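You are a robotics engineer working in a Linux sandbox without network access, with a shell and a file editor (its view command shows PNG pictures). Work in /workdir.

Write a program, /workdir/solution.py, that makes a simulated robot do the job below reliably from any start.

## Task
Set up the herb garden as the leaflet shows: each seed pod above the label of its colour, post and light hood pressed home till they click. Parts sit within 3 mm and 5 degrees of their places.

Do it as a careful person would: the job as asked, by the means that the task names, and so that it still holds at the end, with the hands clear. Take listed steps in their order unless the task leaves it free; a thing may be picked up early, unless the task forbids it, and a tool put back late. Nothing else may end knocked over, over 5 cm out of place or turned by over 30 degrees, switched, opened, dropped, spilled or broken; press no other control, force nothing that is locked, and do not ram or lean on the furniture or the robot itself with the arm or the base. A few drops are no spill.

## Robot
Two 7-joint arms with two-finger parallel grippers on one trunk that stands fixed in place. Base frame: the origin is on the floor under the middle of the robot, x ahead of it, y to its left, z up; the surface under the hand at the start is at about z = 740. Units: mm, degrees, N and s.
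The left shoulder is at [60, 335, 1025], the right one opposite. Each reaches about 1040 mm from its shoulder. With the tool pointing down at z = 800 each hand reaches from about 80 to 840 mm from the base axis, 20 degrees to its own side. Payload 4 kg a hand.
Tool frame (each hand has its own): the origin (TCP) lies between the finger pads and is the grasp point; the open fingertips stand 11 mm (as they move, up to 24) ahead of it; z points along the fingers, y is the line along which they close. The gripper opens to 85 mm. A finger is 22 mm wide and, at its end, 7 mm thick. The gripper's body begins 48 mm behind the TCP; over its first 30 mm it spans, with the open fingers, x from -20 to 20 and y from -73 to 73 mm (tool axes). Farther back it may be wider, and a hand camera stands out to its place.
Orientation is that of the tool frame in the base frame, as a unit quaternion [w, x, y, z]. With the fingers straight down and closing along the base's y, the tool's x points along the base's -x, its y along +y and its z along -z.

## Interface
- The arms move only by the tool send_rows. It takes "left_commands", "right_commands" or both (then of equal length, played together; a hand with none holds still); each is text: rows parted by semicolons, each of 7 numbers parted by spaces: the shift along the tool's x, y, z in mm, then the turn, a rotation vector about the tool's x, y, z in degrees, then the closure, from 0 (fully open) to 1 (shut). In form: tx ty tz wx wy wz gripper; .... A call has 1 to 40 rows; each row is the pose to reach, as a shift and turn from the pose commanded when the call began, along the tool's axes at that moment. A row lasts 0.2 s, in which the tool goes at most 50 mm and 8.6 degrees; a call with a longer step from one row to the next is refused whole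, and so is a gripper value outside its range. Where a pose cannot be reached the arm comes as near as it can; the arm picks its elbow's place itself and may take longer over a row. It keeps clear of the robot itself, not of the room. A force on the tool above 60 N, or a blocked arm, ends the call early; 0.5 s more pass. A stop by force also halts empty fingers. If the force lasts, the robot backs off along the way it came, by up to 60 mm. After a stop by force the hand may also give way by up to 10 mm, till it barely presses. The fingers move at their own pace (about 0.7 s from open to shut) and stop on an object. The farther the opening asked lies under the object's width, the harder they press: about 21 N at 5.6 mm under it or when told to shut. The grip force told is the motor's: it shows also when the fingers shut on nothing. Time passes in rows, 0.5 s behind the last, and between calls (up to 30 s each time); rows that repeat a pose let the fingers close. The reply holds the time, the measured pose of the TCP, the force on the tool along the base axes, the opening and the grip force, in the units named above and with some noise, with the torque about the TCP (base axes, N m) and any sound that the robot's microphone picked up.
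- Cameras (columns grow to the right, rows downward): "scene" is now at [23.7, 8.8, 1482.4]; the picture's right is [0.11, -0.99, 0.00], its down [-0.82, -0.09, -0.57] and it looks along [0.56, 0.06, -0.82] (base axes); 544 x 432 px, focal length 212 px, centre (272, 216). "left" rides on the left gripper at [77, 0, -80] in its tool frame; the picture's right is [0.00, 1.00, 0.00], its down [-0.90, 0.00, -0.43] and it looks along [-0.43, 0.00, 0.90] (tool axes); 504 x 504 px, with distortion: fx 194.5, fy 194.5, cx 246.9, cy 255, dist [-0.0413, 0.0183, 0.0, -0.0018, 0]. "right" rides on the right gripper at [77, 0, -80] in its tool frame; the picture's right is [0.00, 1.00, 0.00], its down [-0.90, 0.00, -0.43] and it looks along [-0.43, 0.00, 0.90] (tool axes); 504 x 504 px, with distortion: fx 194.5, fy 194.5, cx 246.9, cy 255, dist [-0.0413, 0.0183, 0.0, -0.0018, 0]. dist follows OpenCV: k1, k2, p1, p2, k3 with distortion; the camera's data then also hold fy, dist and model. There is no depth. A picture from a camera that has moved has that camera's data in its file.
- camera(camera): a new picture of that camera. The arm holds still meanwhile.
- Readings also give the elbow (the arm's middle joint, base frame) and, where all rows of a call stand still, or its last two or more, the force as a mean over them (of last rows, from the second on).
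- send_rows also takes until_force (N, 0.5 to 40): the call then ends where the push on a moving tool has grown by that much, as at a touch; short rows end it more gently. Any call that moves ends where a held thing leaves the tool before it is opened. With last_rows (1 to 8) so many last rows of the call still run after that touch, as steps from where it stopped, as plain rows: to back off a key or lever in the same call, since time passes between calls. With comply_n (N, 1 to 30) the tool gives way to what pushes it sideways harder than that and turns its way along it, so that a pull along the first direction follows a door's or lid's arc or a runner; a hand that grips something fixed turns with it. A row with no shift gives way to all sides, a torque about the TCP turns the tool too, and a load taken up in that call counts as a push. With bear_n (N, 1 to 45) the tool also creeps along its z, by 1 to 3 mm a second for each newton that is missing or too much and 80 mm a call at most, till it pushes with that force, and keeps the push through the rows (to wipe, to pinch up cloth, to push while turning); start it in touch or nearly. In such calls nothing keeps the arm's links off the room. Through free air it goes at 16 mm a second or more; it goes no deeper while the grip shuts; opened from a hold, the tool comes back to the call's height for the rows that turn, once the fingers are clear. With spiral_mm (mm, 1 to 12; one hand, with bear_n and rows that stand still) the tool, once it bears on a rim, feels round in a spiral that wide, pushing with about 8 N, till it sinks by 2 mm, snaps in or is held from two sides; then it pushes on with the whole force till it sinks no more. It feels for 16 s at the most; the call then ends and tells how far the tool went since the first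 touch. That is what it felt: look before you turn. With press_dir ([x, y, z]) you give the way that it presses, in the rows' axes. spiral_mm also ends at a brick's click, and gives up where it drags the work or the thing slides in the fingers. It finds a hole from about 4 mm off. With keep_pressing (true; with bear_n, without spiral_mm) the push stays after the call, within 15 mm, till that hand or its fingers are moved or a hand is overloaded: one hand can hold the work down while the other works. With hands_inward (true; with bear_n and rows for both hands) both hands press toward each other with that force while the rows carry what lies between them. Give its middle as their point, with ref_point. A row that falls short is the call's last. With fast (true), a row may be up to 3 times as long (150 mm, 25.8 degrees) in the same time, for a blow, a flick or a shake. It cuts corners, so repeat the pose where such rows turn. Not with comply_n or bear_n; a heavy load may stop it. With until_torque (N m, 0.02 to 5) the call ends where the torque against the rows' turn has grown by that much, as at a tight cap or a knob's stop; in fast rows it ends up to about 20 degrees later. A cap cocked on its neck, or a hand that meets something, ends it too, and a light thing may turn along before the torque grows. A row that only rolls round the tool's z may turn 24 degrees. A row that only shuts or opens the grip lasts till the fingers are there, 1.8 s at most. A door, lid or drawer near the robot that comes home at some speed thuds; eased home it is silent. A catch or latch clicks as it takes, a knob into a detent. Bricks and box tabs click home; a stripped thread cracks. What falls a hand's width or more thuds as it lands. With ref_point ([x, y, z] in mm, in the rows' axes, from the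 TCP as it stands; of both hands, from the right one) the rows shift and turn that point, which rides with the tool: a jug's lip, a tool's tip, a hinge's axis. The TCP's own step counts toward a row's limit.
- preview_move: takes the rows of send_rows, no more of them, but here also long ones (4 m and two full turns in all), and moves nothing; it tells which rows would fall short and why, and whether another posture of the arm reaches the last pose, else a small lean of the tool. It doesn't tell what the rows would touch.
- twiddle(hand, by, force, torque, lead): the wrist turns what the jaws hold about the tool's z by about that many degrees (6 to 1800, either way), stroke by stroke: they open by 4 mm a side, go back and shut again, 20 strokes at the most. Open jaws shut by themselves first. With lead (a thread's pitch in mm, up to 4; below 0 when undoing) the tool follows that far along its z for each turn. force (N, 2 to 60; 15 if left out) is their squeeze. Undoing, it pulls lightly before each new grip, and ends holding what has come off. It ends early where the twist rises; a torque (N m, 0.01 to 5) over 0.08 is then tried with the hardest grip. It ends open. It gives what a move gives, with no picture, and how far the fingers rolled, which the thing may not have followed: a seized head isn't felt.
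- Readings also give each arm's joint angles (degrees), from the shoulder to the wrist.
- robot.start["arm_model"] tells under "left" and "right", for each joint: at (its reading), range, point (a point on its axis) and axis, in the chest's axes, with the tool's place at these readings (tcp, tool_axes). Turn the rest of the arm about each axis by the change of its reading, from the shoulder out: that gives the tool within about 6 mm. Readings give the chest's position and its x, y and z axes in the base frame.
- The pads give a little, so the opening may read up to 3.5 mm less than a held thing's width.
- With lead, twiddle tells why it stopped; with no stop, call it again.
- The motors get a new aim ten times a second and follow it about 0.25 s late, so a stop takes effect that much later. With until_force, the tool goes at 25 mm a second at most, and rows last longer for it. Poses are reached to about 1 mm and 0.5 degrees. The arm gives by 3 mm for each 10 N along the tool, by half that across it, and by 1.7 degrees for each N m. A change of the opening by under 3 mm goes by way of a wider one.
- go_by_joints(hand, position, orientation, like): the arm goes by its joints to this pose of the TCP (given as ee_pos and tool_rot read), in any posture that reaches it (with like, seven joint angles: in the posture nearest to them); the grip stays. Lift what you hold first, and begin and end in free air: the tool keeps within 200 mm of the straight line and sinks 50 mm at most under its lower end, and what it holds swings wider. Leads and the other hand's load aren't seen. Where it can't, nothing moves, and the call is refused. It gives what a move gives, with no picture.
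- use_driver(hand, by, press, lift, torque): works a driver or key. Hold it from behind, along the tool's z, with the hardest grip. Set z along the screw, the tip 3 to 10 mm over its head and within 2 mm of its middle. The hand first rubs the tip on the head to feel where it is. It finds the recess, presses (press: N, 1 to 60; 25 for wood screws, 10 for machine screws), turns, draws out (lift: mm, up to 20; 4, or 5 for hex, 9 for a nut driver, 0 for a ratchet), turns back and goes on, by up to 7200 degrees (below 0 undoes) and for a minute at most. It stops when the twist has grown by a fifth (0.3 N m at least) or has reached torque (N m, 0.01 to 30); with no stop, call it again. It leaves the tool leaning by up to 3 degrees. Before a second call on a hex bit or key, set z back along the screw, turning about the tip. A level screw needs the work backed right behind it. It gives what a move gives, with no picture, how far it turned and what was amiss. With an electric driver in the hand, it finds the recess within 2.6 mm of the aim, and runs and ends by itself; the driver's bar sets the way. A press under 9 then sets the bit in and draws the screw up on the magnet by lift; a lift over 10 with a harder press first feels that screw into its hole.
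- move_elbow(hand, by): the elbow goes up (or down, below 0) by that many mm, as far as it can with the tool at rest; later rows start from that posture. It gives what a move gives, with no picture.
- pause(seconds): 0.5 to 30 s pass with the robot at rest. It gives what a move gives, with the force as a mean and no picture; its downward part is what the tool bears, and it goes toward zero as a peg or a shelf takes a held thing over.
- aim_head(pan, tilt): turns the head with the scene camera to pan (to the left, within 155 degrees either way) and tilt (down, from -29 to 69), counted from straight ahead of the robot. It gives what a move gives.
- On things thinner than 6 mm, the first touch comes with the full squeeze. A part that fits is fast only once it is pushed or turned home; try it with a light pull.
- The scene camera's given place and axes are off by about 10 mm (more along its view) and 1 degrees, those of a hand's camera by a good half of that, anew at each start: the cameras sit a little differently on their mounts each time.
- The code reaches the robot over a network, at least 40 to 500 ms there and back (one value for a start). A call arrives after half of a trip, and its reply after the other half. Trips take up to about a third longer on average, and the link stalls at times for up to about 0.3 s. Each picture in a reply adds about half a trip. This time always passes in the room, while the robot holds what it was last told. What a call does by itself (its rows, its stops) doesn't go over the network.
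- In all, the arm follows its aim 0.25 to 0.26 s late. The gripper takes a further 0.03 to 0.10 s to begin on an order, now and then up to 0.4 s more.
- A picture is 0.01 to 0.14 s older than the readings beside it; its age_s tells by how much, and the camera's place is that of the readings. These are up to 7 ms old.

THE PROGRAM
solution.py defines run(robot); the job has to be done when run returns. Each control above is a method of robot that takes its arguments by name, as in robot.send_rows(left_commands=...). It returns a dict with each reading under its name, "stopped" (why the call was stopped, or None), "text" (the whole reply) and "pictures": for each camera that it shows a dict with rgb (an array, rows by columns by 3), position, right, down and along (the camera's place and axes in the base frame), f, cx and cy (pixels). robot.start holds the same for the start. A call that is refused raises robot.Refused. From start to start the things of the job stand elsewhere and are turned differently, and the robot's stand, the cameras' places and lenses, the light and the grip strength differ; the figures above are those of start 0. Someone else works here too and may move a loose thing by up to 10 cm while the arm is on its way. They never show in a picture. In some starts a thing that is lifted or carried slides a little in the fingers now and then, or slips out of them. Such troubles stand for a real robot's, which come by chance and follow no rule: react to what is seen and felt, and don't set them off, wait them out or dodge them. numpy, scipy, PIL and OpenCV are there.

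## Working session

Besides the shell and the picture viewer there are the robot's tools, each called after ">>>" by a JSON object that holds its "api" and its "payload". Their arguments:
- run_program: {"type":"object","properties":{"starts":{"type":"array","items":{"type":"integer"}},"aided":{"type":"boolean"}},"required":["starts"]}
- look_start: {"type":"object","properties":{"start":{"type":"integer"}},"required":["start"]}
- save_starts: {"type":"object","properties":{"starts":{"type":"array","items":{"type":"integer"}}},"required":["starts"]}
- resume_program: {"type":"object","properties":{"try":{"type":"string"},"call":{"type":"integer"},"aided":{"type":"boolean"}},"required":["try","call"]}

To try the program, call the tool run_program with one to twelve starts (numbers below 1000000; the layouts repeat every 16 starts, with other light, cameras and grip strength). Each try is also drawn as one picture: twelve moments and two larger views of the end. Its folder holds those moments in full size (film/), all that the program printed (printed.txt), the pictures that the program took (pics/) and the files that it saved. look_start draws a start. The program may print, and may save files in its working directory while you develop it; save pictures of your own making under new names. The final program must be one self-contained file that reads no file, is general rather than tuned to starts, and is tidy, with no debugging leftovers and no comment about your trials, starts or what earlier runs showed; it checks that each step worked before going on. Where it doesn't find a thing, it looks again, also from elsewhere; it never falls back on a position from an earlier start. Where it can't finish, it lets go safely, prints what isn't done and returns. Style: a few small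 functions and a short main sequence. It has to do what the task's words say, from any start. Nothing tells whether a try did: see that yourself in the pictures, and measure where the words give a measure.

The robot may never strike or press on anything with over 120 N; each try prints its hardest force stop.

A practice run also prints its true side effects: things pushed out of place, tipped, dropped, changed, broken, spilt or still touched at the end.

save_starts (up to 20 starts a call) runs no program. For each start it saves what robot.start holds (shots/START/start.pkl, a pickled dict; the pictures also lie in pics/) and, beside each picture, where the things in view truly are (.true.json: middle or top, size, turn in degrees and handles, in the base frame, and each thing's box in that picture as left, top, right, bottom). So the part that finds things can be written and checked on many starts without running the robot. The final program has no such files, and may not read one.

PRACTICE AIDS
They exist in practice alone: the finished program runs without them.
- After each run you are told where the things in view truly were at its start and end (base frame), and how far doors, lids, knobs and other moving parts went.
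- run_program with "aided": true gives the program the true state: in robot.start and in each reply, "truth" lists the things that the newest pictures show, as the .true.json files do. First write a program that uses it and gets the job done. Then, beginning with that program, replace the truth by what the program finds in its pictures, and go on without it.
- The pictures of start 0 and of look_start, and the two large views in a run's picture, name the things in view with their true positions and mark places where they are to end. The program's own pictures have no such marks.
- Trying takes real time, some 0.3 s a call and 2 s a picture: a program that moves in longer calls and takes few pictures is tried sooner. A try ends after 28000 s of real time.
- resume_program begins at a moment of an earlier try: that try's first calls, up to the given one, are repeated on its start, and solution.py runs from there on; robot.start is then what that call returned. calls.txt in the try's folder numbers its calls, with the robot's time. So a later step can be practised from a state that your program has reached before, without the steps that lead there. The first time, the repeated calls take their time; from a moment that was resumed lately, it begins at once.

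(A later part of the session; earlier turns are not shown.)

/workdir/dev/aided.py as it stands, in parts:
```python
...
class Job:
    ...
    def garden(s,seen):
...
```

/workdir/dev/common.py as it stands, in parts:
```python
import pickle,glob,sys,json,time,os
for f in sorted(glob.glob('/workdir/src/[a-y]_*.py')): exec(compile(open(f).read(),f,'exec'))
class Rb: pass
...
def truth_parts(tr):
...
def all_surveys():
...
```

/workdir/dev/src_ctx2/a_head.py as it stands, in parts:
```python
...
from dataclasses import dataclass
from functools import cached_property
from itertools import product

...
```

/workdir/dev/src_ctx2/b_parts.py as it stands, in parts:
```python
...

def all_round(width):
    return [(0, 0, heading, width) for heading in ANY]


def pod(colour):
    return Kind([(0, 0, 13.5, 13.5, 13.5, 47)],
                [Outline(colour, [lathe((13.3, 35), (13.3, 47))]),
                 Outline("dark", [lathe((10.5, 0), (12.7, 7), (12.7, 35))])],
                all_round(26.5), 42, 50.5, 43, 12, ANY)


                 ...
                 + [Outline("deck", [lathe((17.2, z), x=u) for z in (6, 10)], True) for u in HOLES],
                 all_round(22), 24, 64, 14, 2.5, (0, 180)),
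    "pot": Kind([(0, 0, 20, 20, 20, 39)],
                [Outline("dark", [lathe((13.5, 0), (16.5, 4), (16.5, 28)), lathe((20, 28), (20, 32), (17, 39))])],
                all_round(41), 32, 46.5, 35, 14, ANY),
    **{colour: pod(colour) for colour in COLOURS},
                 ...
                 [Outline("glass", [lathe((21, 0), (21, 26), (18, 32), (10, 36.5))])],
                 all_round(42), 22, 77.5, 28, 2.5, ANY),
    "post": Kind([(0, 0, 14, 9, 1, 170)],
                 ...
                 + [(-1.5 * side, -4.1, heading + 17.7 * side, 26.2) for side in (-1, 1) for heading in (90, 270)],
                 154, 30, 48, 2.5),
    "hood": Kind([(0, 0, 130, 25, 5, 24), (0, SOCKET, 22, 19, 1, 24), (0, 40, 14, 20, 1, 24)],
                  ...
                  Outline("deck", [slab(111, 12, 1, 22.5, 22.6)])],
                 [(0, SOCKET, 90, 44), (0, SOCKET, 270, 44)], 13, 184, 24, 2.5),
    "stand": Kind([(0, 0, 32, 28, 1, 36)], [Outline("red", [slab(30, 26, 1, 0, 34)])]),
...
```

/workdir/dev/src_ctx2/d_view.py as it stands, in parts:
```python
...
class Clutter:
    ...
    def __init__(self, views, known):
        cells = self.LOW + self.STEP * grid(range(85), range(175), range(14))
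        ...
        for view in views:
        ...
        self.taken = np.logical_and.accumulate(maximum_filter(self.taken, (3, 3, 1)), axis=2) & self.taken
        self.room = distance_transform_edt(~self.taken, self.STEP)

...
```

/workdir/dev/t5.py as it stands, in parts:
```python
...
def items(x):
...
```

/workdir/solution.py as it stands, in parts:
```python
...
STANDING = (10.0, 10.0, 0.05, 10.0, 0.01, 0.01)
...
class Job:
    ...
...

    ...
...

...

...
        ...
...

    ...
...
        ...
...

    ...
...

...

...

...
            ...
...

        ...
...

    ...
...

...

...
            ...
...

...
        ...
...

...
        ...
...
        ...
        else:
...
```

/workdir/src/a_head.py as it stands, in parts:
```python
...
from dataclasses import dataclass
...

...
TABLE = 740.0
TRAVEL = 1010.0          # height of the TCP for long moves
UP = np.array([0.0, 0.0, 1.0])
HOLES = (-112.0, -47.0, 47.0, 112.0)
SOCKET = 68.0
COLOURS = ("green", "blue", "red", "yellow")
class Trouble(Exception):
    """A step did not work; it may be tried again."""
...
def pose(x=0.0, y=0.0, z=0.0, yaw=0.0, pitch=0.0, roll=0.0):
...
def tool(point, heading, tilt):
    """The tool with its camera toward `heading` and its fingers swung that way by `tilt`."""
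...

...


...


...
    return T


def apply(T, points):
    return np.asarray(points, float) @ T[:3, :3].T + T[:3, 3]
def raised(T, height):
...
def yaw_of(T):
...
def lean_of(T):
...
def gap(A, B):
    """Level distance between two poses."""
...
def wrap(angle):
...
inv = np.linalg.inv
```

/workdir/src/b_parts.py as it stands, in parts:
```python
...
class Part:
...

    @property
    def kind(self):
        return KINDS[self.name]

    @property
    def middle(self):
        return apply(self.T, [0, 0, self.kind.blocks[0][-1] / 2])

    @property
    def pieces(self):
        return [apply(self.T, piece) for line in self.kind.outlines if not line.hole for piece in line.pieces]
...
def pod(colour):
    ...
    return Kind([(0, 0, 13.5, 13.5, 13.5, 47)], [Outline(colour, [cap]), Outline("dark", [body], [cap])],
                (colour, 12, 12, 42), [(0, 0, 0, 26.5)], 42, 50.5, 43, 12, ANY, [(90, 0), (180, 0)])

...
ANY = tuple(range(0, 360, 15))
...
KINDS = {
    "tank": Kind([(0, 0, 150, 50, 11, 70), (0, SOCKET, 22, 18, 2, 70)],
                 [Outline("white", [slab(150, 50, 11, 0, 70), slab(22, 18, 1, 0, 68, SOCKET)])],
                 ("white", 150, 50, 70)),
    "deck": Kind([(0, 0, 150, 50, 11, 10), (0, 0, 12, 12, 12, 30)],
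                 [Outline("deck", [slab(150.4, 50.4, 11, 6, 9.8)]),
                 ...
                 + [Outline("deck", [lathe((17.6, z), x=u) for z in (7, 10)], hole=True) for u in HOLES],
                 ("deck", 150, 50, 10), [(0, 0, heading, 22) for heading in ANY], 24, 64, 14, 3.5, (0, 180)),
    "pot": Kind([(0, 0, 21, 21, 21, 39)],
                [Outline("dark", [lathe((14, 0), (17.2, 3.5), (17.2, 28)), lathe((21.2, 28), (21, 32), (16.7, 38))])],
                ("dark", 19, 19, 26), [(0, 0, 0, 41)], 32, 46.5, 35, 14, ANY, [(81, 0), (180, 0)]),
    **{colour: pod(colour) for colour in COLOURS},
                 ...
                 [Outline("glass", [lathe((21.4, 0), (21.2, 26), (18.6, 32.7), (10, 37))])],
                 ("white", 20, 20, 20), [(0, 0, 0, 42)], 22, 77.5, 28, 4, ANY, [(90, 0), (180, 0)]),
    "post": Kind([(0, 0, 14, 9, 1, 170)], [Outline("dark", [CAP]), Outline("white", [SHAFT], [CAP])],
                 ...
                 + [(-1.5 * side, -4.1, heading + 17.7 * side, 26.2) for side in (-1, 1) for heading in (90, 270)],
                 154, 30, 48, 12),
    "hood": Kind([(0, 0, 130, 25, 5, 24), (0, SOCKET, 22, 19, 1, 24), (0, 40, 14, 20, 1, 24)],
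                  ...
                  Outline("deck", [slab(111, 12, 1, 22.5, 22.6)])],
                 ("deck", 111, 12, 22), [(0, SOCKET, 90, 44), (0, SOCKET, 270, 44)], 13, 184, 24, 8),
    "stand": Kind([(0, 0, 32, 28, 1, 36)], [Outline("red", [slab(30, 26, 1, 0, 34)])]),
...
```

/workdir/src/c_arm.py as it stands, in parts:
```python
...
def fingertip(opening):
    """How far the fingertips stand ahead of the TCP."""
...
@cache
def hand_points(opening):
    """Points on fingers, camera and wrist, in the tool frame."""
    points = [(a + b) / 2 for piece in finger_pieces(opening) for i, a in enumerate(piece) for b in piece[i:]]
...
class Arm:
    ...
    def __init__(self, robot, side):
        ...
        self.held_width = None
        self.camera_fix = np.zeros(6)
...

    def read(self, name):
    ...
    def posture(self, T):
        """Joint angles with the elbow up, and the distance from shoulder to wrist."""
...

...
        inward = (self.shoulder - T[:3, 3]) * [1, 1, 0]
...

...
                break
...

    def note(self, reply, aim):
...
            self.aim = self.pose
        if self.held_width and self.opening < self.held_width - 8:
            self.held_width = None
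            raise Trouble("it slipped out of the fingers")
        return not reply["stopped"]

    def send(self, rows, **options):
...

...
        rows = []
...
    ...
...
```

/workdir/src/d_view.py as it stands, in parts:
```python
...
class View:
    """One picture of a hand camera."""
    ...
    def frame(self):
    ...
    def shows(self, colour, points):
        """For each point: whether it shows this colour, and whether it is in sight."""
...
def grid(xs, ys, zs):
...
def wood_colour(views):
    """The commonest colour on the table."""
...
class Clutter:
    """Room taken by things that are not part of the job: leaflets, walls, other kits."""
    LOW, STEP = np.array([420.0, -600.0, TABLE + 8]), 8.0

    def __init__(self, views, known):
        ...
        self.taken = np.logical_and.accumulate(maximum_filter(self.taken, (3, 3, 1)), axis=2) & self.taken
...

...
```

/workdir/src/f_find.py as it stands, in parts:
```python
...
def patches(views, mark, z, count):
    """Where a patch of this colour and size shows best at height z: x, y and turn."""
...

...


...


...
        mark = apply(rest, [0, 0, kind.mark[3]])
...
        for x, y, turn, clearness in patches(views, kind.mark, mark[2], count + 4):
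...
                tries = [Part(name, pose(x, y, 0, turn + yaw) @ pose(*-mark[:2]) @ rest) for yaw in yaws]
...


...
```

View /workdir/dev/a.png

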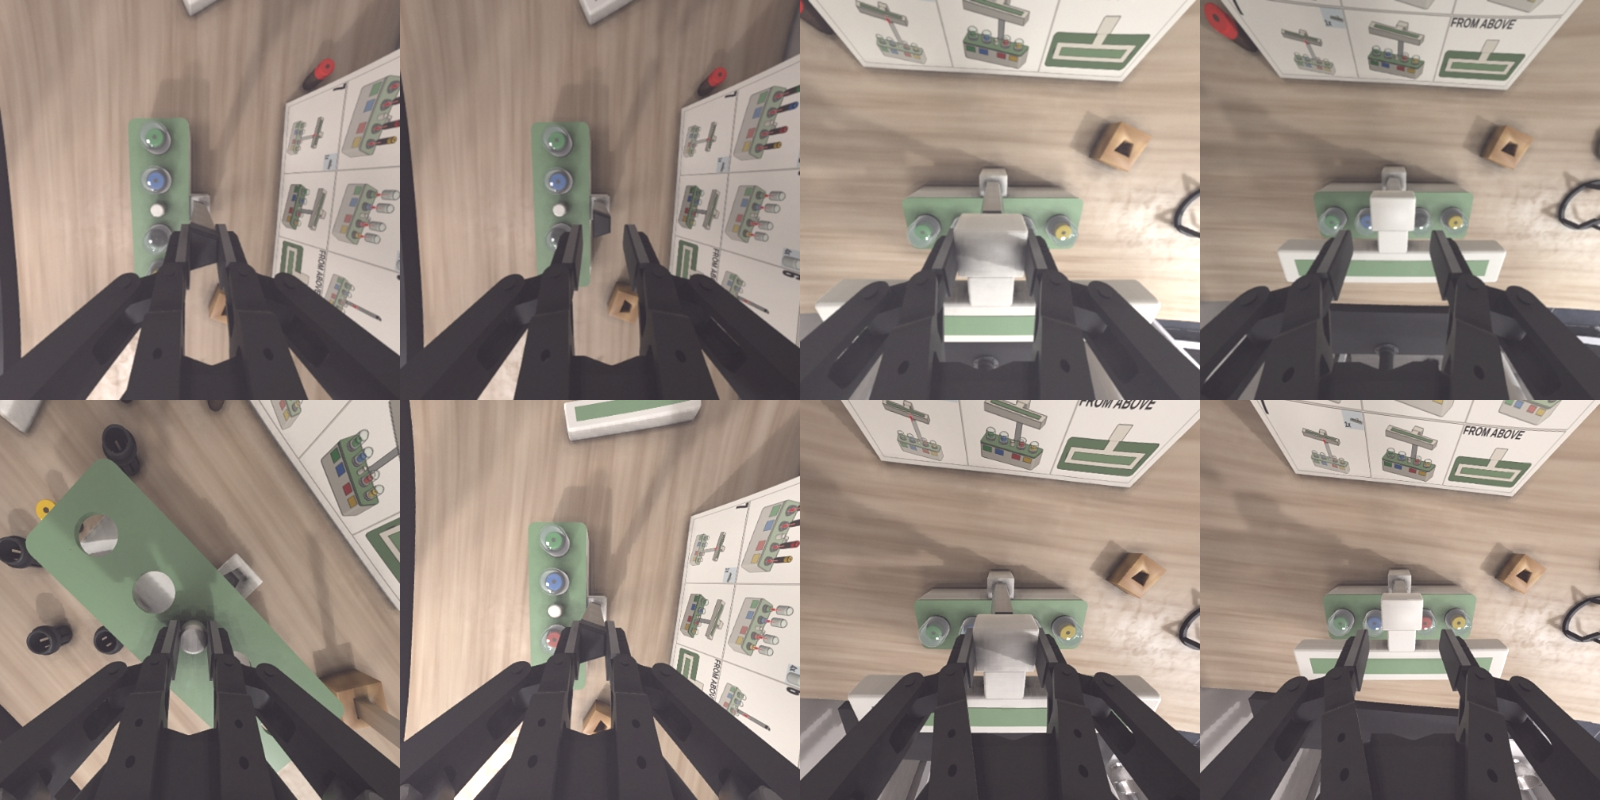

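```bash
cd /workdir && ls src && python3 - <<'EOF'
p='src/a_head.py'; s=open(p).read()
s=s.replace('''def apply(T, points):''','''def stance(T):
    """Heading and tilt of a tool pose."""
    heading = np.arctan2(T[0, 1], -T[1, 1])
    return np.degrees([heading, np.arctan2(T[0, 2] * np.cos(heading) + T[1, 2] * np.sin(heading), -T[2, 2])])


def twist(T):
    """A pose as a shift and a rotation vector."""
    return np.r_[T[:3, 3], Rotation.from_matrix(T[:3, :3]).as_rotvec(degrees=True)]


def untwist(move):
    T = pose(*move[:3])
    T[:3, :3] = Rotation.from_rotvec(move[3:], degrees=True).as_matrix()
    return T


def apply(T, points):''')
s=s.replace("from functools import cached_property\nfrom itertools import product","from functools import cache, cached_property\nfrom itertools import permutations, product")
open(p,'w').write(s)

p='src/b_parts.py'; s=open(p).read()
s=s.replace("[(99, 0), (180, 0)]","[(81, 0), (180, 0)]")
s=s.replace('''    @property
    def foot(self):''','''    @property
    def body(self):
        """Points that fill its blocks."""
        spans = [[np.linspace(low, high, int((high - low) / 15) + 2)
                  for low, high in ((x - half_x, x + half_x), (y - half_y, y + half_y), (0, top))]
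                 for x, y, half_x, half_y, _, top in self.kind.blocks]
        return apply(self.T, [point for span in spans for point in product(*span)])

    @property
    def foot(self):''')
s=s.replace("all_round(22), 24, 64, 14, 2.5, (0, 180)","[(0, 0, heading, 22) for heading in ANY], 24, 64, 14, 3.5, (0, 180)")
s=s.replace("all_round(41)","[(0, 0, 0, 41)]").replace("all_round(26.5)","[(0, 0, 0, 26.5)]").replace("all_round(42), 22, 77.5, 28, 2.5","[(0, 0, 0, 42)], 22, 77.5, 28, 4")
s=s.replace('''def all_round(width):
    return [(0, 0, heading, width) for heading in ANY]


''','')
s=s.replace("154, 30, 48, 2.5)","154, 30, 48, 12)").replace("13, 184, 24, 2.5)","13, 184, 24, 8)")
open(p,'w').write(s)

p='src/c_arm.py'; s=open(p).read()
s=s.replace("def hand_points(opening):","@cache\ndef hand_points(opening):")
s=s.replace("        self.camera_fix = np.zeros(6)\n","        self.camera_fix = np.zeros(6)\n        self.wood = None\n")
s=s[:s.index("    def way_up(self")]+'''    def drawn_in(self, T, distance):
        inward = (self.shoulder - T[:3, 3]) * [1, 1, 0]
        return pose(*inward * distance / np.linalg.norm(inward)) @ T

    def way_up(self, T, clutter=None):
        """From T straight up as far as the arm reaches, then inward to a free place at travelling height."""
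        knee, top = T, raised(T, max(TRAVEL - T[2, 3], 0))
        while knee[2, 3] < TRAVEL - 15 and self.posture(knee)[1] < 720:
            knee = raised(knee, 15)
        for _ in range(20):
            if self.posture(top)[1] < 720 and not (clutter and clutter.room(top[None, :3, 3])[0] < 110):
                break
            top = self.drawn_in(top, 15)
        return [knee, top] if gap(knee, top) > 1 else [top]

    def note(self, reply, aim):
        self.reading, self.aim = reply, aim
        if np.linalg.norm((self.pose - aim)[:3, 3]) > 5:
            self.aim = self.pose
        if self.held_width and self.opening < self.held_width - 8:
            self.held_width = None
            raise Trouble("it slipped out of the fingers")
        return not reply["stopped"]

    def send(self, rows, **options):
        text = ";".join(" ".join(f"{v:.3f}" for v in (*twist(inv(self.aim) @ T), self.closure)) for T in rows)
        self.reading = self.robot.send_rows(**{f"{self.side}_commands": text}, **options)
        aim = rows[-1]
        if self.reading["stopped"]:
            aim = min(rows, key=lambda T: np.linalg.norm((T - self.pose)[:3, 3]))
            aim = raised(aim, (self.pose - aim)[2, 3])
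        return self.note(self.reading, aim)

    def move(self, *way, step=25.0, **options):
        """Moves straight from pose to pose; tells whether the move ran to its end."""
        rows = []
        for start, end in zip([self.aim, *way], way):
            leg = twist(inv(start) @ end)
            count = int(max(np.linalg.norm(leg[:3]) / step, np.linalg.norm(leg[3:]) / 6.5)) + 1
            rows += [start @ untwist(leg * (i + 1) / count) for i in range(count)]
        return all(self.send(rows[i:i + 39] + rows[i:i + 39][-1:], **options) for i in range(0, len(rows), 39))

    def go(self, *way):
        if not self.move(*way):
            raise Trouble("the hand met something on its way")

    def rise(self, clutter):
        if self.pose[2, 3] < TRAVEL - 20:
            self.move(*self.way_up(self.aim, clutter))

    def swing(self, T, splits=2):
        """Goes by the joints to a pose at travelling height."""
        turn = np.roll(Rotation.from_matrix(T[:3, :3]).as_quat(), 1)
        try:
            reply = self.robot.go_by_joints(hand=self.side, position=T[:3, 3].tolist(),
                                            orientation=turn.tolist(), like=self.posture(T)[0].tolist())
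        except self.robot.Refused:
            if not splits:
                raise Trouble("the arm found no way there") from None
            middle = (T[:3, 3] + self.pose[:3, 3]) / 2
            heading = np.degrees(np.arctan2(*(middle - self.shoulder)[1::-1]))
            self.swing(self.way_up(tool(middle, heading, 10))[-1], splits - 1)
            return self.swing(T, splits - 1)
        if not self.note(reply, T):
            raise Trouble("the arm was stopped on its way")

    def open(self, opening):
        self.held_width = None
        self.closure = 1 - opening / 85.0
        self.send([self.aim])

    def shut(self, width):
        self.closure = 1.0
        self.send([self.aim])
        if abs(self.opening - width) > 4:
            self.open(width + 12)
            raise Trouble("the fingers did not close on it")
        self.held_width = self.opening

    def look(self):
        return View(self, self.robot.camera(camera=self.side)["pictures"][self.side])
'''
open(p,'w').write(s)

p='src/d_view.py'; s=open(p).read()
s=s[:s.index("        self.room = distance_transform_edt")]+'''        self.field = distance_transform_edt(~self.taken, self.STEP) - distance_transform_edt(self.taken, self.STEP) / 2

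    def room(self, points):
        """Distance of each point from the clutter; what stands tall is taken to go on upward."""
        at = (np.asarray(points) - self.LOW) / self.STEP
        return map_coordinates(self.field, np.c_[at[:, :2], at[:, 2].clip(0, 13)].T, order=1, cval=199) - 2
'''
s=s.replace("LOW, STEP = np.array([420.0, -600.0, TABLE + 8]), 8.0","LOW, STEP = np.array([420.0, -600.0, TABLE + 8]), 8.0")
open(p,'w').write(s)

p='src/f_find.py'; s=open(p).read()
s=s[:s.index("def find(views")]+'''def resting(name, pitch, roll, level):
    """The pose of a part that lies this way on this level."""
    T = pose(pitch=pitch, roll=roll)
    return raised(T, level - Part(name, T).foot)


def pieces_above(parts, level):
    return [piece for part in parts for piece in part.pieces if piece[:, 2].max() > level + 3]


def candidates(views, name, count, known, level, lies):
    """Places where a part of this kind may rest on this level, each with its merit."""
    kind, hiding = KINDS[name], pieces_above(known, level)
    for pitch, roll in lies:
        rest = resting(name, pitch, roll, level)
        mark = apply(rest, [0, 0, kind.mark[3]])
        upright_round = kind.turns == ANY and pitch % 180 == 0
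        yaws = (0, 180) if kind.mark[1] > kind.mark[2] else (0,) if upright_round else ANY[::2]
        for x, y, turn, clearness in patches(views, kind.mark, mark[2], count + 4):
            if room([[x, y, mark[2]]], known)[0] > 4:
                tries = [Part(name, pose(x, y, 0, turn + yaw) @ pose(*-mark[:2]) @ rest) for yaw in yaws]
                support = fit(views, tries, STANDING, hiding, reaches=(6, 4, 2, 2))
                yield support.max() * clearness ** 0.5, tries[support.argmax()]


def read_labels(views, tank):
    """The colours of the labels on the tank's front, in the order of the holes."""
    spots = np.array([[apply(tank.T, (u + du, -50, z)) for du in (-12, 0, 12) for z in (45, 50, 55)] for u in HOLES])
    facing = [view for view in views if apply(inv(tank.T), view.frame[:3, 3])[1] < -65]
    votes = {colour: sum((view.shows(colour, spots)[0].mean(1) for view in facing), np.zeros(4)) for colour in COLOURS}
    second, best = sorted((sum(votes[colour][i] for i, colour in enumerate(order)), order)
                          for order in permutations(COLOURS))[-2:]
    if best[0] - second[0] < 0.5:
        raise Trouble("the labels could not be read")
    return best[1]
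'''
open(p,'w').write(s)
EOF
cat > src/g_plan.py <<'EOF'


# ---------------------------------------------------------------- planning

@dataclass
class Plan:
    cost: float
    arm: Arm = None
    grasp: np.ndarray = None     # the tool's pose on the part
    width: float = 0.0
    start: np.ndarray = None
    goal: np.ndarray = None


def top_grasps(kind):
    """Grasps from above: cost, pose on the part and width."""
    for tilt, (x, y, heading, width) in product((0, 10, -10, 20, -20, 30, 40, 50), kind.grasps):
        grasp = tool((x, y, kind.grip), heading, tilt) @ pose(z=9 - fingertip(width))
        yield (tilt / 35) ** 2 + 2 * (x != 0), grasp, width


def side_grasps(kind):
    """Grasps from all sides, for a part that has fallen over."""
    width = kind.grasps[0][3]
    for tilt, height, shift in product(range(-180, 180, 10), (kind.grip - 3, kind.grip - 12), (0, 4, -4)):
        yield abs(shift) / 10, tool((0, 0, height), 0, tilt) @ pose(x=shift, z=7 - fingertip(width)), width


def approach_cost(arm, T, width, level, others, clutter):
    """Cost of coming down to T and leaving again; infinite where that can't be done."""
    if abs(T[2, 1]) > 0.05 or arm.strain(T) == np.inf or apply(T, hand_points(width))[:, 2].min() < level + 1.5:
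        return np.inf
    knee, top = (arm.way_up(T, clutter) * 2)[:2]
    strain = max(arm.strain(stop) for stop in (T, raised(T, 50), knee, top))
    if strain == np.inf:
        return strain
    low, middle, high = (apply(stop, hand_points(width + 12)) for stop in (T, knee, top))
    points = np.vstack([low, 0.5 * low + 0.5 * middle, middle, 0.7 * middle + 0.3 * high, 0.3 * middle + 0.7 * high])
    free = min(room(points[points[:, 2] < 960], others).min(), clutter.room(points).min() + 6)
    return np.inf if free < 3 else strain + 5 * max(1 - free / 22, 0) ** 2


def plan_move(arms, part, grasps, goals, others, clutter):
    """The easiest way to take a part to one of the goals, which come with their costs."""
    best = Plan(np.inf)
    starts = [part.T @ pose(yaw=turn) for turn in (ANY if part.kind.turns == ANY else (0,))]
    beside = [other for other in others if room(goals[0][1][None, :3, 3] * [1, 1, 0] + (TABLE + 65) * UP, [other])[0] > 0]
    for (cost, grasp, width), arm in product(grasps, arms):
        if cost >= best.cost:
            continue
        picks = [(cost + approach_cost(arm, T @ grasp, width, part.foot, others, clutter), T) for T in starts]
        picks = [pick for pick in picks if pick[0] < best.cost]
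        places = [(extra + approach_cost(arm, T @ grasp, width, TABLE, beside, clutter), T)
                  for extra, T in goals if picks and cost + extra < best.cost]
        for (first, start), (second, goal) in product(picks, places):
            turn = wrap(stance(start @ grasp)[0] - stance(goal @ grasp)[0])
            if first + second + (turn / 180) ** 2 < best.cost:
                best = Plan(first + second + (turn / 180) ** 2, arm, grasp, width, start, goal)
    return best


def between(arm, A, B):
    """Poses from A to B, turning so that the camera never faces the shoulder."""
    ends = []
    for T in (A, B):
        heading, tilt = stance(T)
        outward = np.degrees(np.arctan2(*(T[:3, 3] - arm.shoulder)[1::-1]))
        ends.append([*T[:2, 3], min(A[2, 3], B[2, 3]), outward + wrap(heading - outward), tilt])
    count = int((abs(np.diff(ends, axis=0)) / [18, 18, 1, 5, 5]).max()) + 2
    return [tool(row[:3], *row[3:]) for row in np.linspace(*ends, count)]


def low_way(arm, end, load, others, clutter):
    """A way from the hand's pose to `end` that clears everything by a finger's width and no more."""
    points = np.vstack([hand_points(45), load])
    tight = min(15, *(clutter.room(apply(T, points)).min() - 4 for T in (arm.aim, end)))

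    def lift(T):
        for height in range(0, 330, 15):
            at = apply(raised(T, height), points)
            if (arm.strain(raised(T, height)) < np.inf and at[:, 2].min() > TABLE + 15
                    and clutter.room(at).min() > tight and room(at, others).min() > 15):
                return height
        return np.inf

    for first, last in sorted(product((0, 70, 140, 210), (0, 70)), key=sum):
        stops = [arm.aim, arm.drawn_in(arm.aim, first), arm.drawn_in(end, last), end]
        way = [T for A, B in zip(stops, stops[1:]) for T in between(arm, A, B)[:-1]] + [end]
        heights = maximum_filter([T[2, 3] + lift(T) for T in way], 3)
        if heights.max() < np.inf:
            return [raised(T, z - T[2, 3]) for T, z in zip(way, heights)] + [end]
    raise Trouble("there is no free way to carry it")
EOF
cat > src/h_job.py <<'EOF'


# ---------------------------------------------------------------- the job

# Places to look from: x, y, heading and tilt of the hand.
LOOKOUTS = {"right": ((520, -40, 40, 10), (640, -270, -5, 20), (400, -300, -20, 5)),
            "left": ((520, 100, -50, 10), (700, 330, 5, 25), (560, 400, 70, 10), (380, 250, -10, 5))}
NUDGES = [(0, 0), (0, 0)] + [(r * np.cos(a), r * np.sin(a)) for r in (1.0, 1.9) for a in 2.5 * np.arange(5) + r]
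SMALL = (*COLOURS, "pot", "dome")


class Job:
    def __init__(self, robot):
        self.arms = [Arm(robot, side) for side in LOOKOUTS]
        self.first_views = [View(arm, robot.start["pictures"][arm.side]) for arm in self.arms]
        self.garden = self.clutter = self.labels = self.stand = None
        self.loose, self.placed = [], []
        self.surveys = 0

    # ---- what is where

    def steps(self):
        """Every part with its seat on the garden, in the leaflet's order."""
        rows = [zip(names, HOLES, [0] * 4) for names in (["pot"] * 4, self.labels or COLOURS, ["dome"] * 4)]
        return [("deck", 0, 0), *(step for row in rows for step in row), ("post", 0, SOCKET), ("hood", 0, 0)]

    def undone(self):
        return [step for step in self.steps() if step not in self.placed]

    def seated(self, step):
        name, x, y = step
        return Part(name, self.garden @ pose(x, y, KINDS[name].seat))

    def built(self):
        return [Part("tank", self.garden), *map(self.seated, self.placed)]

    def others(self, part=None):
        return [other for other in (*self.built(), self.stand, *self.loose) if other is not part]

    def survey(self):
        """Looks over the table with both hands, from new angles each time, and finds all the parts."""
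        views, self.first_views = self.first_views, []
        swerve = (0, -1, 1)[self.surveys % 3]
        self.surveys += 1
        for arm in self.arms:
            self.make_way(arm)
            arm.open(85)
            for x, y, heading, tilt in LOOKOUTS[arm.side]:
                arm.swing(tool((x - 15 * abs(swerve), y + 20 * swerve, TRAVEL), heading + 15 * swerve, tilt))
                views.append(arm.look())
        if self.clutter is None:
            self.calibrate(views)
        self.find_garden(views)
        self.find_loose(views)
        if self.clutter is None:
            tank = Part("tank", self.garden)
            fit(views, [tank, *self.loose], STANDING, arms=self.arms, reaches=(4, 3, 2, 2))
            self.garden, self.labels = tank.T, read_labels(views, tank)
            self.stand = Part("stand", raised(self.nearest("post").T, -6))
            self.clutter = Clutter(views, pieces_above(self.others(), TABLE))

    def calibrate(self, views):
        """Takes the table's colour, and corrects the cameras' places on the large parts."""
        for arm in self.arms:
            arm.wood = wood_colour([view for view in views if view.arm is arm])
        for names in (("deck", "tank"), ("deck", "tank", "hood")):
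            parts = []
            for name in names:
                parts += self.best(candidates(views, name, 1, parts, TABLE, [(0, 0)]), name, 1, 0)
            fit(views, parts, STANDING, arms=self.arms, reaches=(8, 6, 4, 3, 2))

    def best(self, found, name, count, least=0.2):
        parts = []
        for merit, part in sorted(found, key=lambda entry: -entry[0]):
            known_other = self.clutter and self.clutter.room([part.middle])[0] < -1
            if merit > least and not known_other and room([part.middle], parts)[0] > 4:
                parts.append(part)
        if len(parts) < count:
            raise Trouble(f"a {name} is not to be seen")
        return parts[:count]

    def find_garden(self, views):
        name, level = ("deck", TABLE + KINDS["deck"].seat) if self.placed else ("tank", TABLE)
        T = self.best(candidates(views, name, 1, [], level, [(0, 0)]), name, 1)[0].T
        flip = 180 * (bool(self.placed) and T[:3, 0] @ self.garden[:3, 0] < 0)
        self.garden = pose(*T[:2, 3], TABLE, yaw_of(T) + flip)

    def find_loose(self, views):
        self.loose, fallen = [], self.clutter is not None
        for name in ("deck", "hood", "post", *SMALL):
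            count = sum(step[0] == name for step in self.undone())
            levels = [TABLE + 6 * (name == "post")] + [TABLE + 74] * (name in SMALL and bool(self.placed))
            lies = [(0, 0), *KINDS[name].falls * fallen]
            found = [(merit, part) for level in levels if count
                     for merit, part in candidates(views, name, count, self.built() + self.loose, level, lies)
                     if level < TABLE + 10 or room([part.middle * [1, 1, 0] + level * UP], self.built())[0] < 1]
            self.loose += self.best(found, name, count)

    def nearest(self, name):
        return min((part for part in self.loose if part.name == name), key=lambda part: gap(part.T, self.garden))

    def find_garden_again(self, view, held=()):
        """Measures the garden in a close picture."""
        tank, *placed = self.built()
        base = placed[0] if placed else tank
        hiding = [piece for part in (*placed[1:], *held) for piece in part.pieces]
        if fit([view], [base], (3, 3, 0.05, 1.5, 0.01, 0.01), hiding, reaches=(7, 4, 2, 2))[0] < 0.4:
            raise Trouble("the garden is not where it was")
        self.garden = pose(*base.T[:2, 3], TABLE, yaw_of(base.T))

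    # ---- moving

    def make_way(self, arm):
        """Lifts both hands, and takes the other one aside."""
        for other in self.arms:
            other.rise(self.clutter)
            aside = tool((330, 400 * other.sign, 1030), 0, 0)
            if other is not arm and gap(other.pose, aside) > 30:
                other.swing(aside)

    def come_over(self, arm, T, width):
        """Goes up, across and down to a hand's width above T, opening for a part of this width."""
        self.make_way(arm)
        *knee, top = arm.way_up(T, self.clutter)
        arm.swing(top)
        arm.closure = 1 - (width + 12) / 85
        arm.go(*(stop for stop in knee if stop[2, 3] > T[2, 3] + 50), raised(T, 50))

    def pick(self, part, plan):
        """Looks, goes round the part, looks again and grips it; gives the part's pose in the hand."""
        arm, part.T = plan.arm, plan.start
        play = np.multiply(STANDING, [1, 1, 1, 0.001 if part.kind.turns == ANY and lean_of(part.T) % 180 < 1 else 1, 1, 1])

        def measure(reaches):
            before = part.T
            if fit([arm.look()], [part], play, reaches=reaches)[0] < 0.3:
                raise Trouble(f"the {part.name} is not where it was")
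            return gap(part.T, before)

        self.come_over(arm, part.T @ plan.grasp, plan.width)
        if measure((9, 5, 3, 2)) > 4:
            measure((5, 3, 2))
        target = part.T @ plan.grasp
        if not arm.move(raised(target, 45), target, step=5, until_force=5) or measure((7, 4, 2, 2)) > 3.5:
            raise Trouble(f"the fingers did not get round the {part.name}")
        arm.shut(plan.width)
        measure((6, 4, 2, 2))
        hold = inv(arm.pose) @ part.T
        arm.go(raised(arm.aim, 50))
        return hold

    def carry(self, arm, part, hold, T):
        load = Part(part.name, hold).body
        arm.go(*low_way(arm, T @ inv(hold), load, self.others(part), self.clutter))

    def let_go(self, arm):
        if arm.read("ft_force")[2] > 5:
            arm.move(raised(arm.pose, 0.5))
        arm.open(arm.held_width + 12)
        arm.go(raised(arm.aim, 55))

    def set_down(self, arm, part, hold, T):
        """Stands the held part on the table."""
        self.carry(arm, part, hold, raised(T, 45))
        arm.move(raised(T @ inv(hold), 8))
        arm.move(raised(T @ inv(hold), -2), step=1, until_force=3)
        self.let_go(arm)
        part.T = T

    def insert(self, arm, step, hold, turn):
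        """Aims the held part by sight and eases it into its seat, trying a little aside where it catches."""
        kind = KINDS[step[0]]
        for nudge in [None, *NUDGES]:
            view, held = arm.look(), Part(step[0], arm.pose @ hold)
            if step[0] == "pot" or step[0] in COLOURS:
                if fit([view], [held], (1.5, 1, 1.5, 0.01, 1, 0.01), pivot=arm.pose, reaches=(5, 3, 2))[0] > 0.45:
                    hold = inv(arm.pose) @ held.T
            self.find_garden_again(view, [held])
            seat = self.seated(step).T @ pose(*nudge or (0, 0), 0, turn) @ inv(hold)
            if nudge is not None:
                arm.move(raised(seat, kind.lead - 3), raised(seat, -2), step=1.3, until_force=3)
                if arm.pose[2, 3] - seat[2, 3] < kind.slack:
                    return seat
            arm.go(raised(arm.aim if nudge else seat, (seat - arm.aim)[2, 3] * bool(nudge) + kind.lead))
        raise Trouble(f"the {step[0]} does not go in")

    def press_home(self, arm, seat):
        for force in (30, 40):
            arm.move(raised(arm.aim, (seat - arm.aim)[2, 3] - 15), step=2.5, until_force=force)
            if "snap" in arm.reading["text"] or "click" in arm.reading["text"]:
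                return
            arm.move(raised(arm.pose, 0.5))
        if arm.pose[2, 3] - seat[2, 3] > 1.5:
            raise Trouble("it does not click home")

    def put_aside(self, part):
        """Takes a part to a free spot, standing it up or at least turning it so that it can be."""
        spots = grid(np.arange(440, 681, 20), np.arange(-300, 421, 20), [TABLE + 20]).reshape(-1, 3)
        free = np.minimum(room(spots, self.others(part)), self.clutter.room(spots)) - abs(spots[:, 0] - 560) / 20
        spots = [spots[np.where(side * spots[:, 1] > 0, free, -99).argmax()] for side in (1, -1)]
        goals = [(0, pose(x, y, TABLE, yaw)) for x, y, _ in spots for yaw in ANY]
        upright = lean_of(part.T) < 20
        if not upright:
            goals += [(6, pose(x, y, 0, 180) @ resting(part.name, *part.kind.falls[0], TABLE)) for x, y, _ in spots]
        grasps = top_grasps(part.kind) if upright else side_grasps(part.kind)
        plan = plan_move(self.arms, part, grasps, goals, self.others(part), self.clutter)
        if plan.arm is None:
            raise Trouble(f"the {part.name} can't be gripped where it is")
        self.set_down(plan.arm, part, self.pick(part, plan), plan.goal)

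    def fit_in(self, step):
        """Does one step of the leaflet."""
        part = self.nearest(step[0])
        for _ in range(4):
            goals = [(0, self.seated(step).T @ pose(yaw=turn)) for turn in part.kind.turns]
            if lean_of(part.T) < 20:
                plan = plan_move(self.arms, part, top_grasps(part.kind), goals, self.others(part), self.clutter)
                if plan.arm:
                    break
            self.put_aside(part)
        else:
            raise Trouble(f"there is no way to place the {part.name}")
        arm, hold = plan.arm, self.pick(part, plan)
        try:
            self.carry(arm, part, hold, raised(plan.goal, part.kind.lead + 25))
            seat = self.insert(arm, step, hold, yaw_of(inv(self.garden) @ plan.goal))
            if part.name in ("post", "hood"):
                self.press_home(arm, seat)
        except Trouble:
            if arm.held_width:
                arm.move(raised(arm.aim, 30))
                self.set_down(arm, part, hold, part.T)
            raise
        self.let_go(arm)
        self.loose.remove(part)
        self.placed.append(step)
        self.check(arm, step)

    def check(self, arm, step):
        view = arm.look()
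        self.find_garden_again(view)
EOF
cat > src/z_main.py <<'EOF'


def run(robot):
    job, sure, why = Job(robot), False, None
    for _ in range(12):
        try:
            if not sure:
                job.survey()
            while job.undone():
                job.fit_in(job.undone()[0])
            break
        except (Trouble, robot.Refused) as trouble:
            why = trouble
    job.make_way(None)
    if job.undone():
        print(f"Not done ({why}):", ", ".join(name for name, *_ in job.undone()))
EOF
cat > dev/spy.py <<'EOF'


import pickle, time, traceback
_log = open('log.txt', 'w')
def say(*a): print(*a, file=_log, flush=True)
class Spy:
    def __init__(s,robot): s.r=robot; s.start=robot.start; s.Refused=robot.Refused; s.f=open('spy.txt','w'); s.k=0; s.last=robot.start; s.truth=None
    def __getattr__(s,n):
        def f(**k):
            s.k+=1
            try: r=getattr(s.r,n)(**k)
            except s.Refused as e: print(s.k,n,'REFUSED',e,file=s.f,flush=True); raise
            if n=='camera':
                d=dict(r); d['readings']={a:b for a,b in s.last.items() if a not in('pictures','truth')}; d['where']=[x.name for x in traceback.extract_stack()][-5:-2]; s.truth=r.get('truth')
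                pickle.dump(d,open(f'c{s.k:03d}.pkl','wb'))
            else:
                s.last=r; h=k.get('hand') or ('left' if 'left_commands' in k else 'right')
                print(s.k,n[:4],[x.name for x in traceback.extract_stack() if x.name not in('send','move','go','<genexpr>','f','g')][-1],r['t'],h,r[h+'_ee_pos'],'w',r[h+'_grip_width'],'F',r[h+'_ft_force'],np.round(r[h+'_joint angles']).astype(int).tolist(),(r['stopped'] or '')[:70],[l for l in r['text'].split('\n') if 'heard' in l] or '',file=s.f,flush=True)
            return r
        return f
HT={'tank':(18,70),'deck':(0,30),'pot':(0,39),'dome':(0,37),'post':(0,170),'hood':(31,24)}
def true_err(p):
    best=None
    for t in SPY.truth or []:
        w=t['name'].split(); n=w[0] if w[-1]=='pod' else w[-1]
        if n!=p.name or (n=='pot' and w[0]!='net'): continue
        c,h=HT.get(n,(0,47)); e=apply(p.T,[0,c,h/2])-t['centre']
        if best is None or np.linalg.norm(e)<np.linalg.norm(best[:3]): best=np.r_[e,wrap(2*(yaw_of(p.T)-t['yaw']))/2*(p.kind.turns!=ANY),lean_of(p.T)-t['tilt']]
    return '' if best is None else f'err {best.round(1)}'
_fit=fit
def fit(views,parts,play,*a,**k):
    T0=parts[0].T; u=_fit(views,parts,play,*a,**k); who=traceback.extract_stack()[-2].name
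    if who!='candidates': say('   ',SPY.k,who,parts[0].name,u.round(2),'d',(parts[0].T-T0)[:3,3].round(1),round(yaw_of(inv(T0)@parts[0].T),1),true_err(parts[0]))
    return u
def hook(cls,name,after=None,before=None):
    old=getattr(cls,name)
    def g(*a,**k):
        if before: before(*a)
        try: r=old(*a,**k)
        except Trouble as e:
            if name in('survey','fit_in'): say('! TROUBLE',name,e,'call',SPY.k)
            raise
        if after: after(r,*a)
        return r
    setattr(cls,name,g)
hook(Job,'survey',lambda r,j:say('survey',SPY.k,j.labels,j.garden[:2,3].round(1),round(yaw_of(j.garden)),[(p.name,*p.middle.round().astype(int).tolist(),int(lean_of(p.T))) for p in j.loose],[a.camera_fix.round(1).tolist() for a in j.arms]))
hook(Job,'fit_in',before=lambda j,s:say('STEP',s,'call',SPY.k))
hook(Job,'put_aside',before=lambda j,p:say('! aside',p.name,'call',SPY.k))
hook(Job,'pick',before=lambda j,p,q:say('  plan',round(q.cost,2),q.arm.side,p.T[:2,3].round(),stance(q.start@q.grasp).round(),stance(q.goal@q.grasp).round(),'w',q.width))
hook(Job,'insert',lambda r,j,arm,*a:say('  in',round(arm.pose[2,3]-r[2,3],1),'call',SPY.k))
hook(Job,'press_home',lambda r,j,arm,s:say('  pressed',round(arm.pose[2,3]-s[2,3],1),'snap' in arm.reading['text']))
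_run=run
def run(robot):
    global SPY
    np.set_printoptions(suppress=True,linewidth=250); SPY=Spy(robot); t=time.process_time(); _run(SPY); say('END',SPY.k,SPY.last['t'],'cpu',round(time.process_time()-t))
EOF
cat > build.sh <<'EOF'
cd /workdir; cat src/[a-z]_*.py > solution.py; [ "$1" = dev ] && cat dev/spy.py >> solution.py; python3 -c "import ast;ast.parse(open('solution.py').read())"; wc -l solution.py
EOF
sh build.sh dev
cat > dev/t18.py <<'EOF'
from common import *
np.set_printoptions(suppress=True,linewidth=220,precision=1)
for s,arms,V,tr in all_surveys():
    if s%2!=int(sys.argv[1]) or (len(sys.argv)>2 and str(s) not in sys.argv[2:]): continue
    t0=time.time(); j=Job.__new__(Job); j.arms=[arms['right'],arms['left']]; j.garden=j.clutter=j.labels=j.stand=None; j.loose=[]; j.placed=[]; j.surveys=0
    j.first_views=V; LOOKOUTS={'left':(),'right':()}; j.make_way=lambda a:None
    for a in j.arms: a.open=lambda w:None
    try: j.survey()
    except Trouble as e: print(s,'TROUBLE',e); continue
    P=truth_parts(tr); err=max(min(gap(p.T,q.T)+(abs(wrap(len(p.kind.turns)*yaw_of(inv(p.T)@q.T)))/3 if len(p.kind.turns)<3 else 0) for q in j.others() if q.name==p.name) for p in P)
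    out=[]; t1=time.time()
    for step in j.steps():
        p=j.nearest(step[0]); goals=[(0,j.seated(step).T@pose(yaw=t)) for t in p.kind.turns]
        q=plan_move(j.arms,p,top_grasps(p.kind),goals,j.others(p),j.clutter)
        if q.arm:
            q.arm.aim=raised(q.start@q.grasp,50); hold=inv(q.grasp)
            try: w=low_way(q.arm,raised(q.goal,p.kind.lead+25)@q.grasp,Part(p.name,hold).body,j.others(p),j.clutter); h=int(max(T[2,3] for T in w))
            except Trouble: h='NOWAY'
            out.append(f'{p.name[:3]} {q.cost:.1f}{q.arm.side[0]}{stance(q.grasp)[1]:.0f} {h}')
        else: out.append(p.name+' NONE')
        j.loose.remove(p); j.placed.append(step)
    print(s,'err %.1f'%err,j.labels==COLOURS,'|'.join(out),round(t1-t0),round(time.time()-t1),flush=True)
EOF
cd dev; export OMP_NUM_THREADS=1 OPENBLAS_NUM_THREADS=1; (timeout 550 python3 t18.py 0 > o0.txt 2>&1 & timeout 550 python3 t18.py 1 > o1.txt 2>&1; wait); cat o0.txt o1.txt
```

```text
a_head.py
b_parts.py
c_arm.py
d_view.py
e_fit.py
f_find.py
1043 solution.py
Traceback (most recent call last):
  File "/workdir/src/c_arm.py", line 131, in swing
    reply = self.robot.go_by_joints(hand=self.side, position=T[:3, 3].tolist(),
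            ^^^^^^^^^^^^^^^^^^^^^^^
AttributeError: 'Rb' object has no attribute 'go_by_joints'

During handling of the above exception, another exception occurred:

Traceback (most recent call last):
  File "/workdir/dev/t18.py", line 8, in <module>
    try: j.survey()
         ~~~~~~~~^^
  File "/workdir/src/h_job.py", line 49, in survey
    arm.swing(tool((x - 15 * abs(swerve), y + 20 * swerve, TRAVEL), heading + 15 * swerve, tilt))
    ~~~~~~~~~^^^^^^^^^^^^^^^^^^^^^^^^^^^^^^^^^^^^^^^^^^^^^^^^^^^^^^^^^^^^^^^^^^^^^^^^^^^^^^^^^^^^
  File "/workdir/src/c_arm.py", line 133, in swing
    except self.robot.Refused:
           ^^^^^^^^^^^^^^^^^^
AttributeError: 'Rb' object has no attribute 'Refused'
Traceback (most recent call last):
  File "/workdir/src/c_arm.py", line 131, in swing
    reply = self.robot.go_by_joints(hand=self.side, position=T[:3, 3].tolist(),
            ^^^^^^^^^^^^^^^^^^^^^^^
AttributeError: 'Rb' object has no attribute 'go_by_joints'

During handling of the above exception, another exception occurred:

Traceback (most recent call last):
  File "/workdir/dev/t18.py", line 8, in <module>
    try: j.survey()
         ~~~~~~~~^^
  File "/workdir/src/h_job.py", line 49, in survey
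    arm.swing(tool((x - 15 * abs(swerve), y + 20 * swerve, TRAVEL), heading + 15 * swerve, tilt))
    ~~~~~~~~~^^^^^^^^^^^^^^^^^^^^^^^^^^^^^^^^^^^^^^^^^^^^^^^^^^^^^^^^^^^^^^^^^^^^^^^^^^^^^^^^^^^^
  File "/workdir/src/c_arm.py", line 133, in swing
    except self.robot.Refused:
           ^^^^^^^^^^^^^^^^^^
AttributeError: 'Rb' object has no attribute 'Refused'
```

```bash
cd /workdir/dev; sed -i "s/LOOKOUTS={'left':(),'right':()}/LOOKOUTS.update(left=(),right=())/" t18.py; sed -i "s/^for f in sorted(glob.glob('\/workdir\/src\/\[a-y\]_\*.py')): exec/for f in sorted(glob.glob('\/workdir\/src\/[a-y]_*.py')): exec/" common.py; export OMP_NUM_THREADS=1 OPENBLAS_NUM_THREADS=1; (timeout 550 python3 t18.py 0 > o0.txt 2>&1 & timeout 550 python3 t18.py 1 > o1.txt 2>&1; wait); cat o0.txt o1.txt
```

```text
2 TROUBLE the labels could not be read
4 TROUBLE the labels could not be read
8 err 61.2 True dec 1.2r30 880|pot 0.1l10 892|pot 0.0l0 892|pot 0.0l0 895|pot 0.0l0 895|gre 0.1l10 915|blu 2.0l-20 915|red 0.5l20 915|yel 0.0l0 915|dom 0.3l10 906|dom 0.0r0 906|dom 0.1r0 906|dom 0.7r10 960|pos 0.3r0 1012|hoo 1.1l0 999 15 3
10 err 4.3 True dec 0.5r20 881|pot 0.4l10 892|pot 0.1l0 907|pot 0.1l-10 895|pot 0.6l10 895|gre 0.1l0 915|blu 0.1l-10 915|red 0.1l0 922|yel 0.6l20 921|dom 0.5r10 906|dom 0.1r0 906|dom 0.2r-10 906|dom 0.3r10 960|pos 0.5r0 1012|hoo 2.1l0 999 16 4
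12 err 38.3 True dec 1.4r20 881|pot 1.4l-10 892|pot 0.2l0 907|pot 0.4l0 907|pot 0.4l10 895|gre 0.1l0 915|blu 0.2l10 915|red 0.5l10 915|yel 0.5l20 921|dom 0.1l0 906|dom 0.0l0 906|dom 0.2r0 906|dom 0.2r0 906|pos 1.5r20 1011|hoo 2.4l-10 999 15 4
24 err 4.4 True dec 1.2r30 880|pot 0.1l10 892|pot 0.0l0 892|pot 0.0l0 895|pot 0.0l0 895|gre 0.1l10 915|blu 1.1l30 913|red 0.5l20 915|yel 0.0l0 915|dom 0.3l10 906|dom 0.0r0 906|dom 0.0r0 906|dom 0.7r10 975|pos 0.8r0 1012|hoo 1.1l0 999 15 3
32 err 3.9 True dec 0.7r20 881|pot 0.0l0 892|pot 0.1l-10 907|pot 0.0l0 907|pot 0.6l0 895|gre 0.2l10 915|blu 1.0l-20 915|red 0.0l0 922|yel 0.3l10 922|dom 0.1l0 906|dom 0.1r0 906|dom 0.2r0 906|dom 0.7r20 974|pos 0.4r10 1012|hoo 1.7l10 999 16 4
34 TROUBLE the labels could not be read
36 TROUBLE the labels could not be read
38 err 4.0 True dec 0.5l20 881|pot 0.0l0 892|pot 0.0l0 907|pot 0.1l0 907|pot 0.7l20 895|gre 0.1l0 915|blu 0.1l0 922|red 0.1l0 922|yel 0.3l10 922|dom 0.3l10 906|dom 0.1r0 906|dom 0.1r-10 906|dom 0.8r20 974|pos 0.4r0 1012|hoo 2.2l-10 999 15 4
42 err 3.1 True dec 0.6r20 881|pot 0.4l10 892|pot 0.1l0 907|pot 0.1l-10 895|pot 0.6l10 895|gre 0.1l0 915|blu 0.1l-10 915|red 0.1l0 922|yel 0.6l20 921|dom 0.5r10 906|dom 0.0r0 906|dom 0.1r0 906|dom 0.3r10 960|pos 0.5r0 1012|hoo 2.1l0 999 15 4
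1 err 38.9 True dec 1.4r30 880|pot 0.0l0 892|pot 0.0l0 907|pot 0.1l0 907|pot 0.9l20 891|gre 2.6l40 912|blu 0.0l0 915|red 0.1l10 915|yel 0.0l0 915|dom 0.2l0 906|dom 0.6r-10 906|dom 0.1r-10 906|dom 0.0r0 906|pos 1.8r10 1040|hoo 1.0l-0 999 16 3
3 err 3.6 True dec 0.5l10 882|pot 0.1l0 892|pot 0.1l-10 907|pot 0.0l0 907|pot 1.4l-20 891|gre 1.0l-20 915|blu 1.9l-20 915|red 0.1l10 915|yel 0.0l0 915|dom 0.0l0 906|dom 0.1r0 906|dom 0.2r0 906|dom 2.7r10 975|pos 1.3r0 1040|hood NONE 16 4
15 err 3.2 True dec 1.0l20 881|pot 0.2r0 892|pot 0.2l0 907|pot 0.4l0 907|pot 0.8l20 891|gre 0.5l10 915|blu 0.4r0 915|red 0.3l10 915|yel 0.2l10 915|dom 0.1r-10 906|dom 0.1r0 906|dom 0.1r-10 906|dom 0.1r0 975|pos 0.8r-10 1040|hoo 0.8l-0 999 16 5
17 err 2.6 True dec 1.4r30 880|pot 0.0l0 892|pot 0.0l0 907|pot 0.0l0 907|pot 0.9l20 891|gre 2.6l40 912|blu 0.0l0 915|red 0.1l10 915|yel 0.0l0 915|dom 0.2l0 906|dom 0.4r10 906|dom 0.1r-10 906|dom 0.0r0 906|pos 0.8r-10 1040|hoo 1.0l-0 999 15 3
19 err 3.9 True dec 0.5l10 882|pot 0.1l0 892|pot 0.1l-10 907|pot 0.0l0 907|pot 1.4l-20 891|gre 0.9l-20 915|blu 1.5l-20 915|red 0.1l10 915|yel 0.0l0 915|dom 0.0l0 906|dom 0.2r0 906|dom 0.2r0 906|dom 3.3r10 975|pos 1.4r0 1040|hood NONE 16 4
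23 err 2.5 True dec 0.9r20 881|pot 0.0l0 892|pot 0.0l0 907|pot 0.5l0 907|pot 0.7l10 895|gre 0.1l0 915|blu 0.1l0 922|red 0.5l20 915|yel 0.5l10 922|dom 0.0l0 906|dom 0.7l10 906|dom 0.1r-10 906|dom 0.1r0 906|pos 2.4r20 1041|hoo 1.4l10 999 15 4
37 err 6.2 True dec 1.1l20 881|pot 0.0l0 892|pot 0.1l0 907|pot 0.3l0 907|pot 0.3l10 895|gre 0.1l0 915|blu 0.1l0 922|red 3.4l50 910|yel 1.5l-20 921|dom 0.0l0 906|dom 0.1r0 906|dom 0.1r0 906|dom 0.6r20 974|pos 0.4r10 1012|hoo 2.4l-10 999 15 3
41 err 3.8 True dec 0.8l20 881|pot 0.0l0 892|pot 0.1l0 907|pot 0.1l10 907|pot 0.6l-10 895|gre 0.1l0 915|blu 1.3l-20 921|red 0.2l0 915|yel 0.2l10 922|dom 0.0l0 906|dom 0.2r10 906|dom 0.1r0 906|dom 0.1r0 906|pos 0.6r0 1012|hoo 1.1l10 999 15 3
43 err 3.3 True dec 1.5r20 881|pot 0.0l0 892|pot 0.0l0 907|pot 0.7l20 895|pot 0.2l10 895|gre 1.1l30 913|blu 0.5l20 921|red 0.4l-10 915|yel 0.3l10 922|dom 0.0l0 906|dom 0.2l0 906|dom 0.2r10 906|dom 0.2r-10 906|pos 2.4r20 1011|hoo 2.5l-10 999 14 4
```

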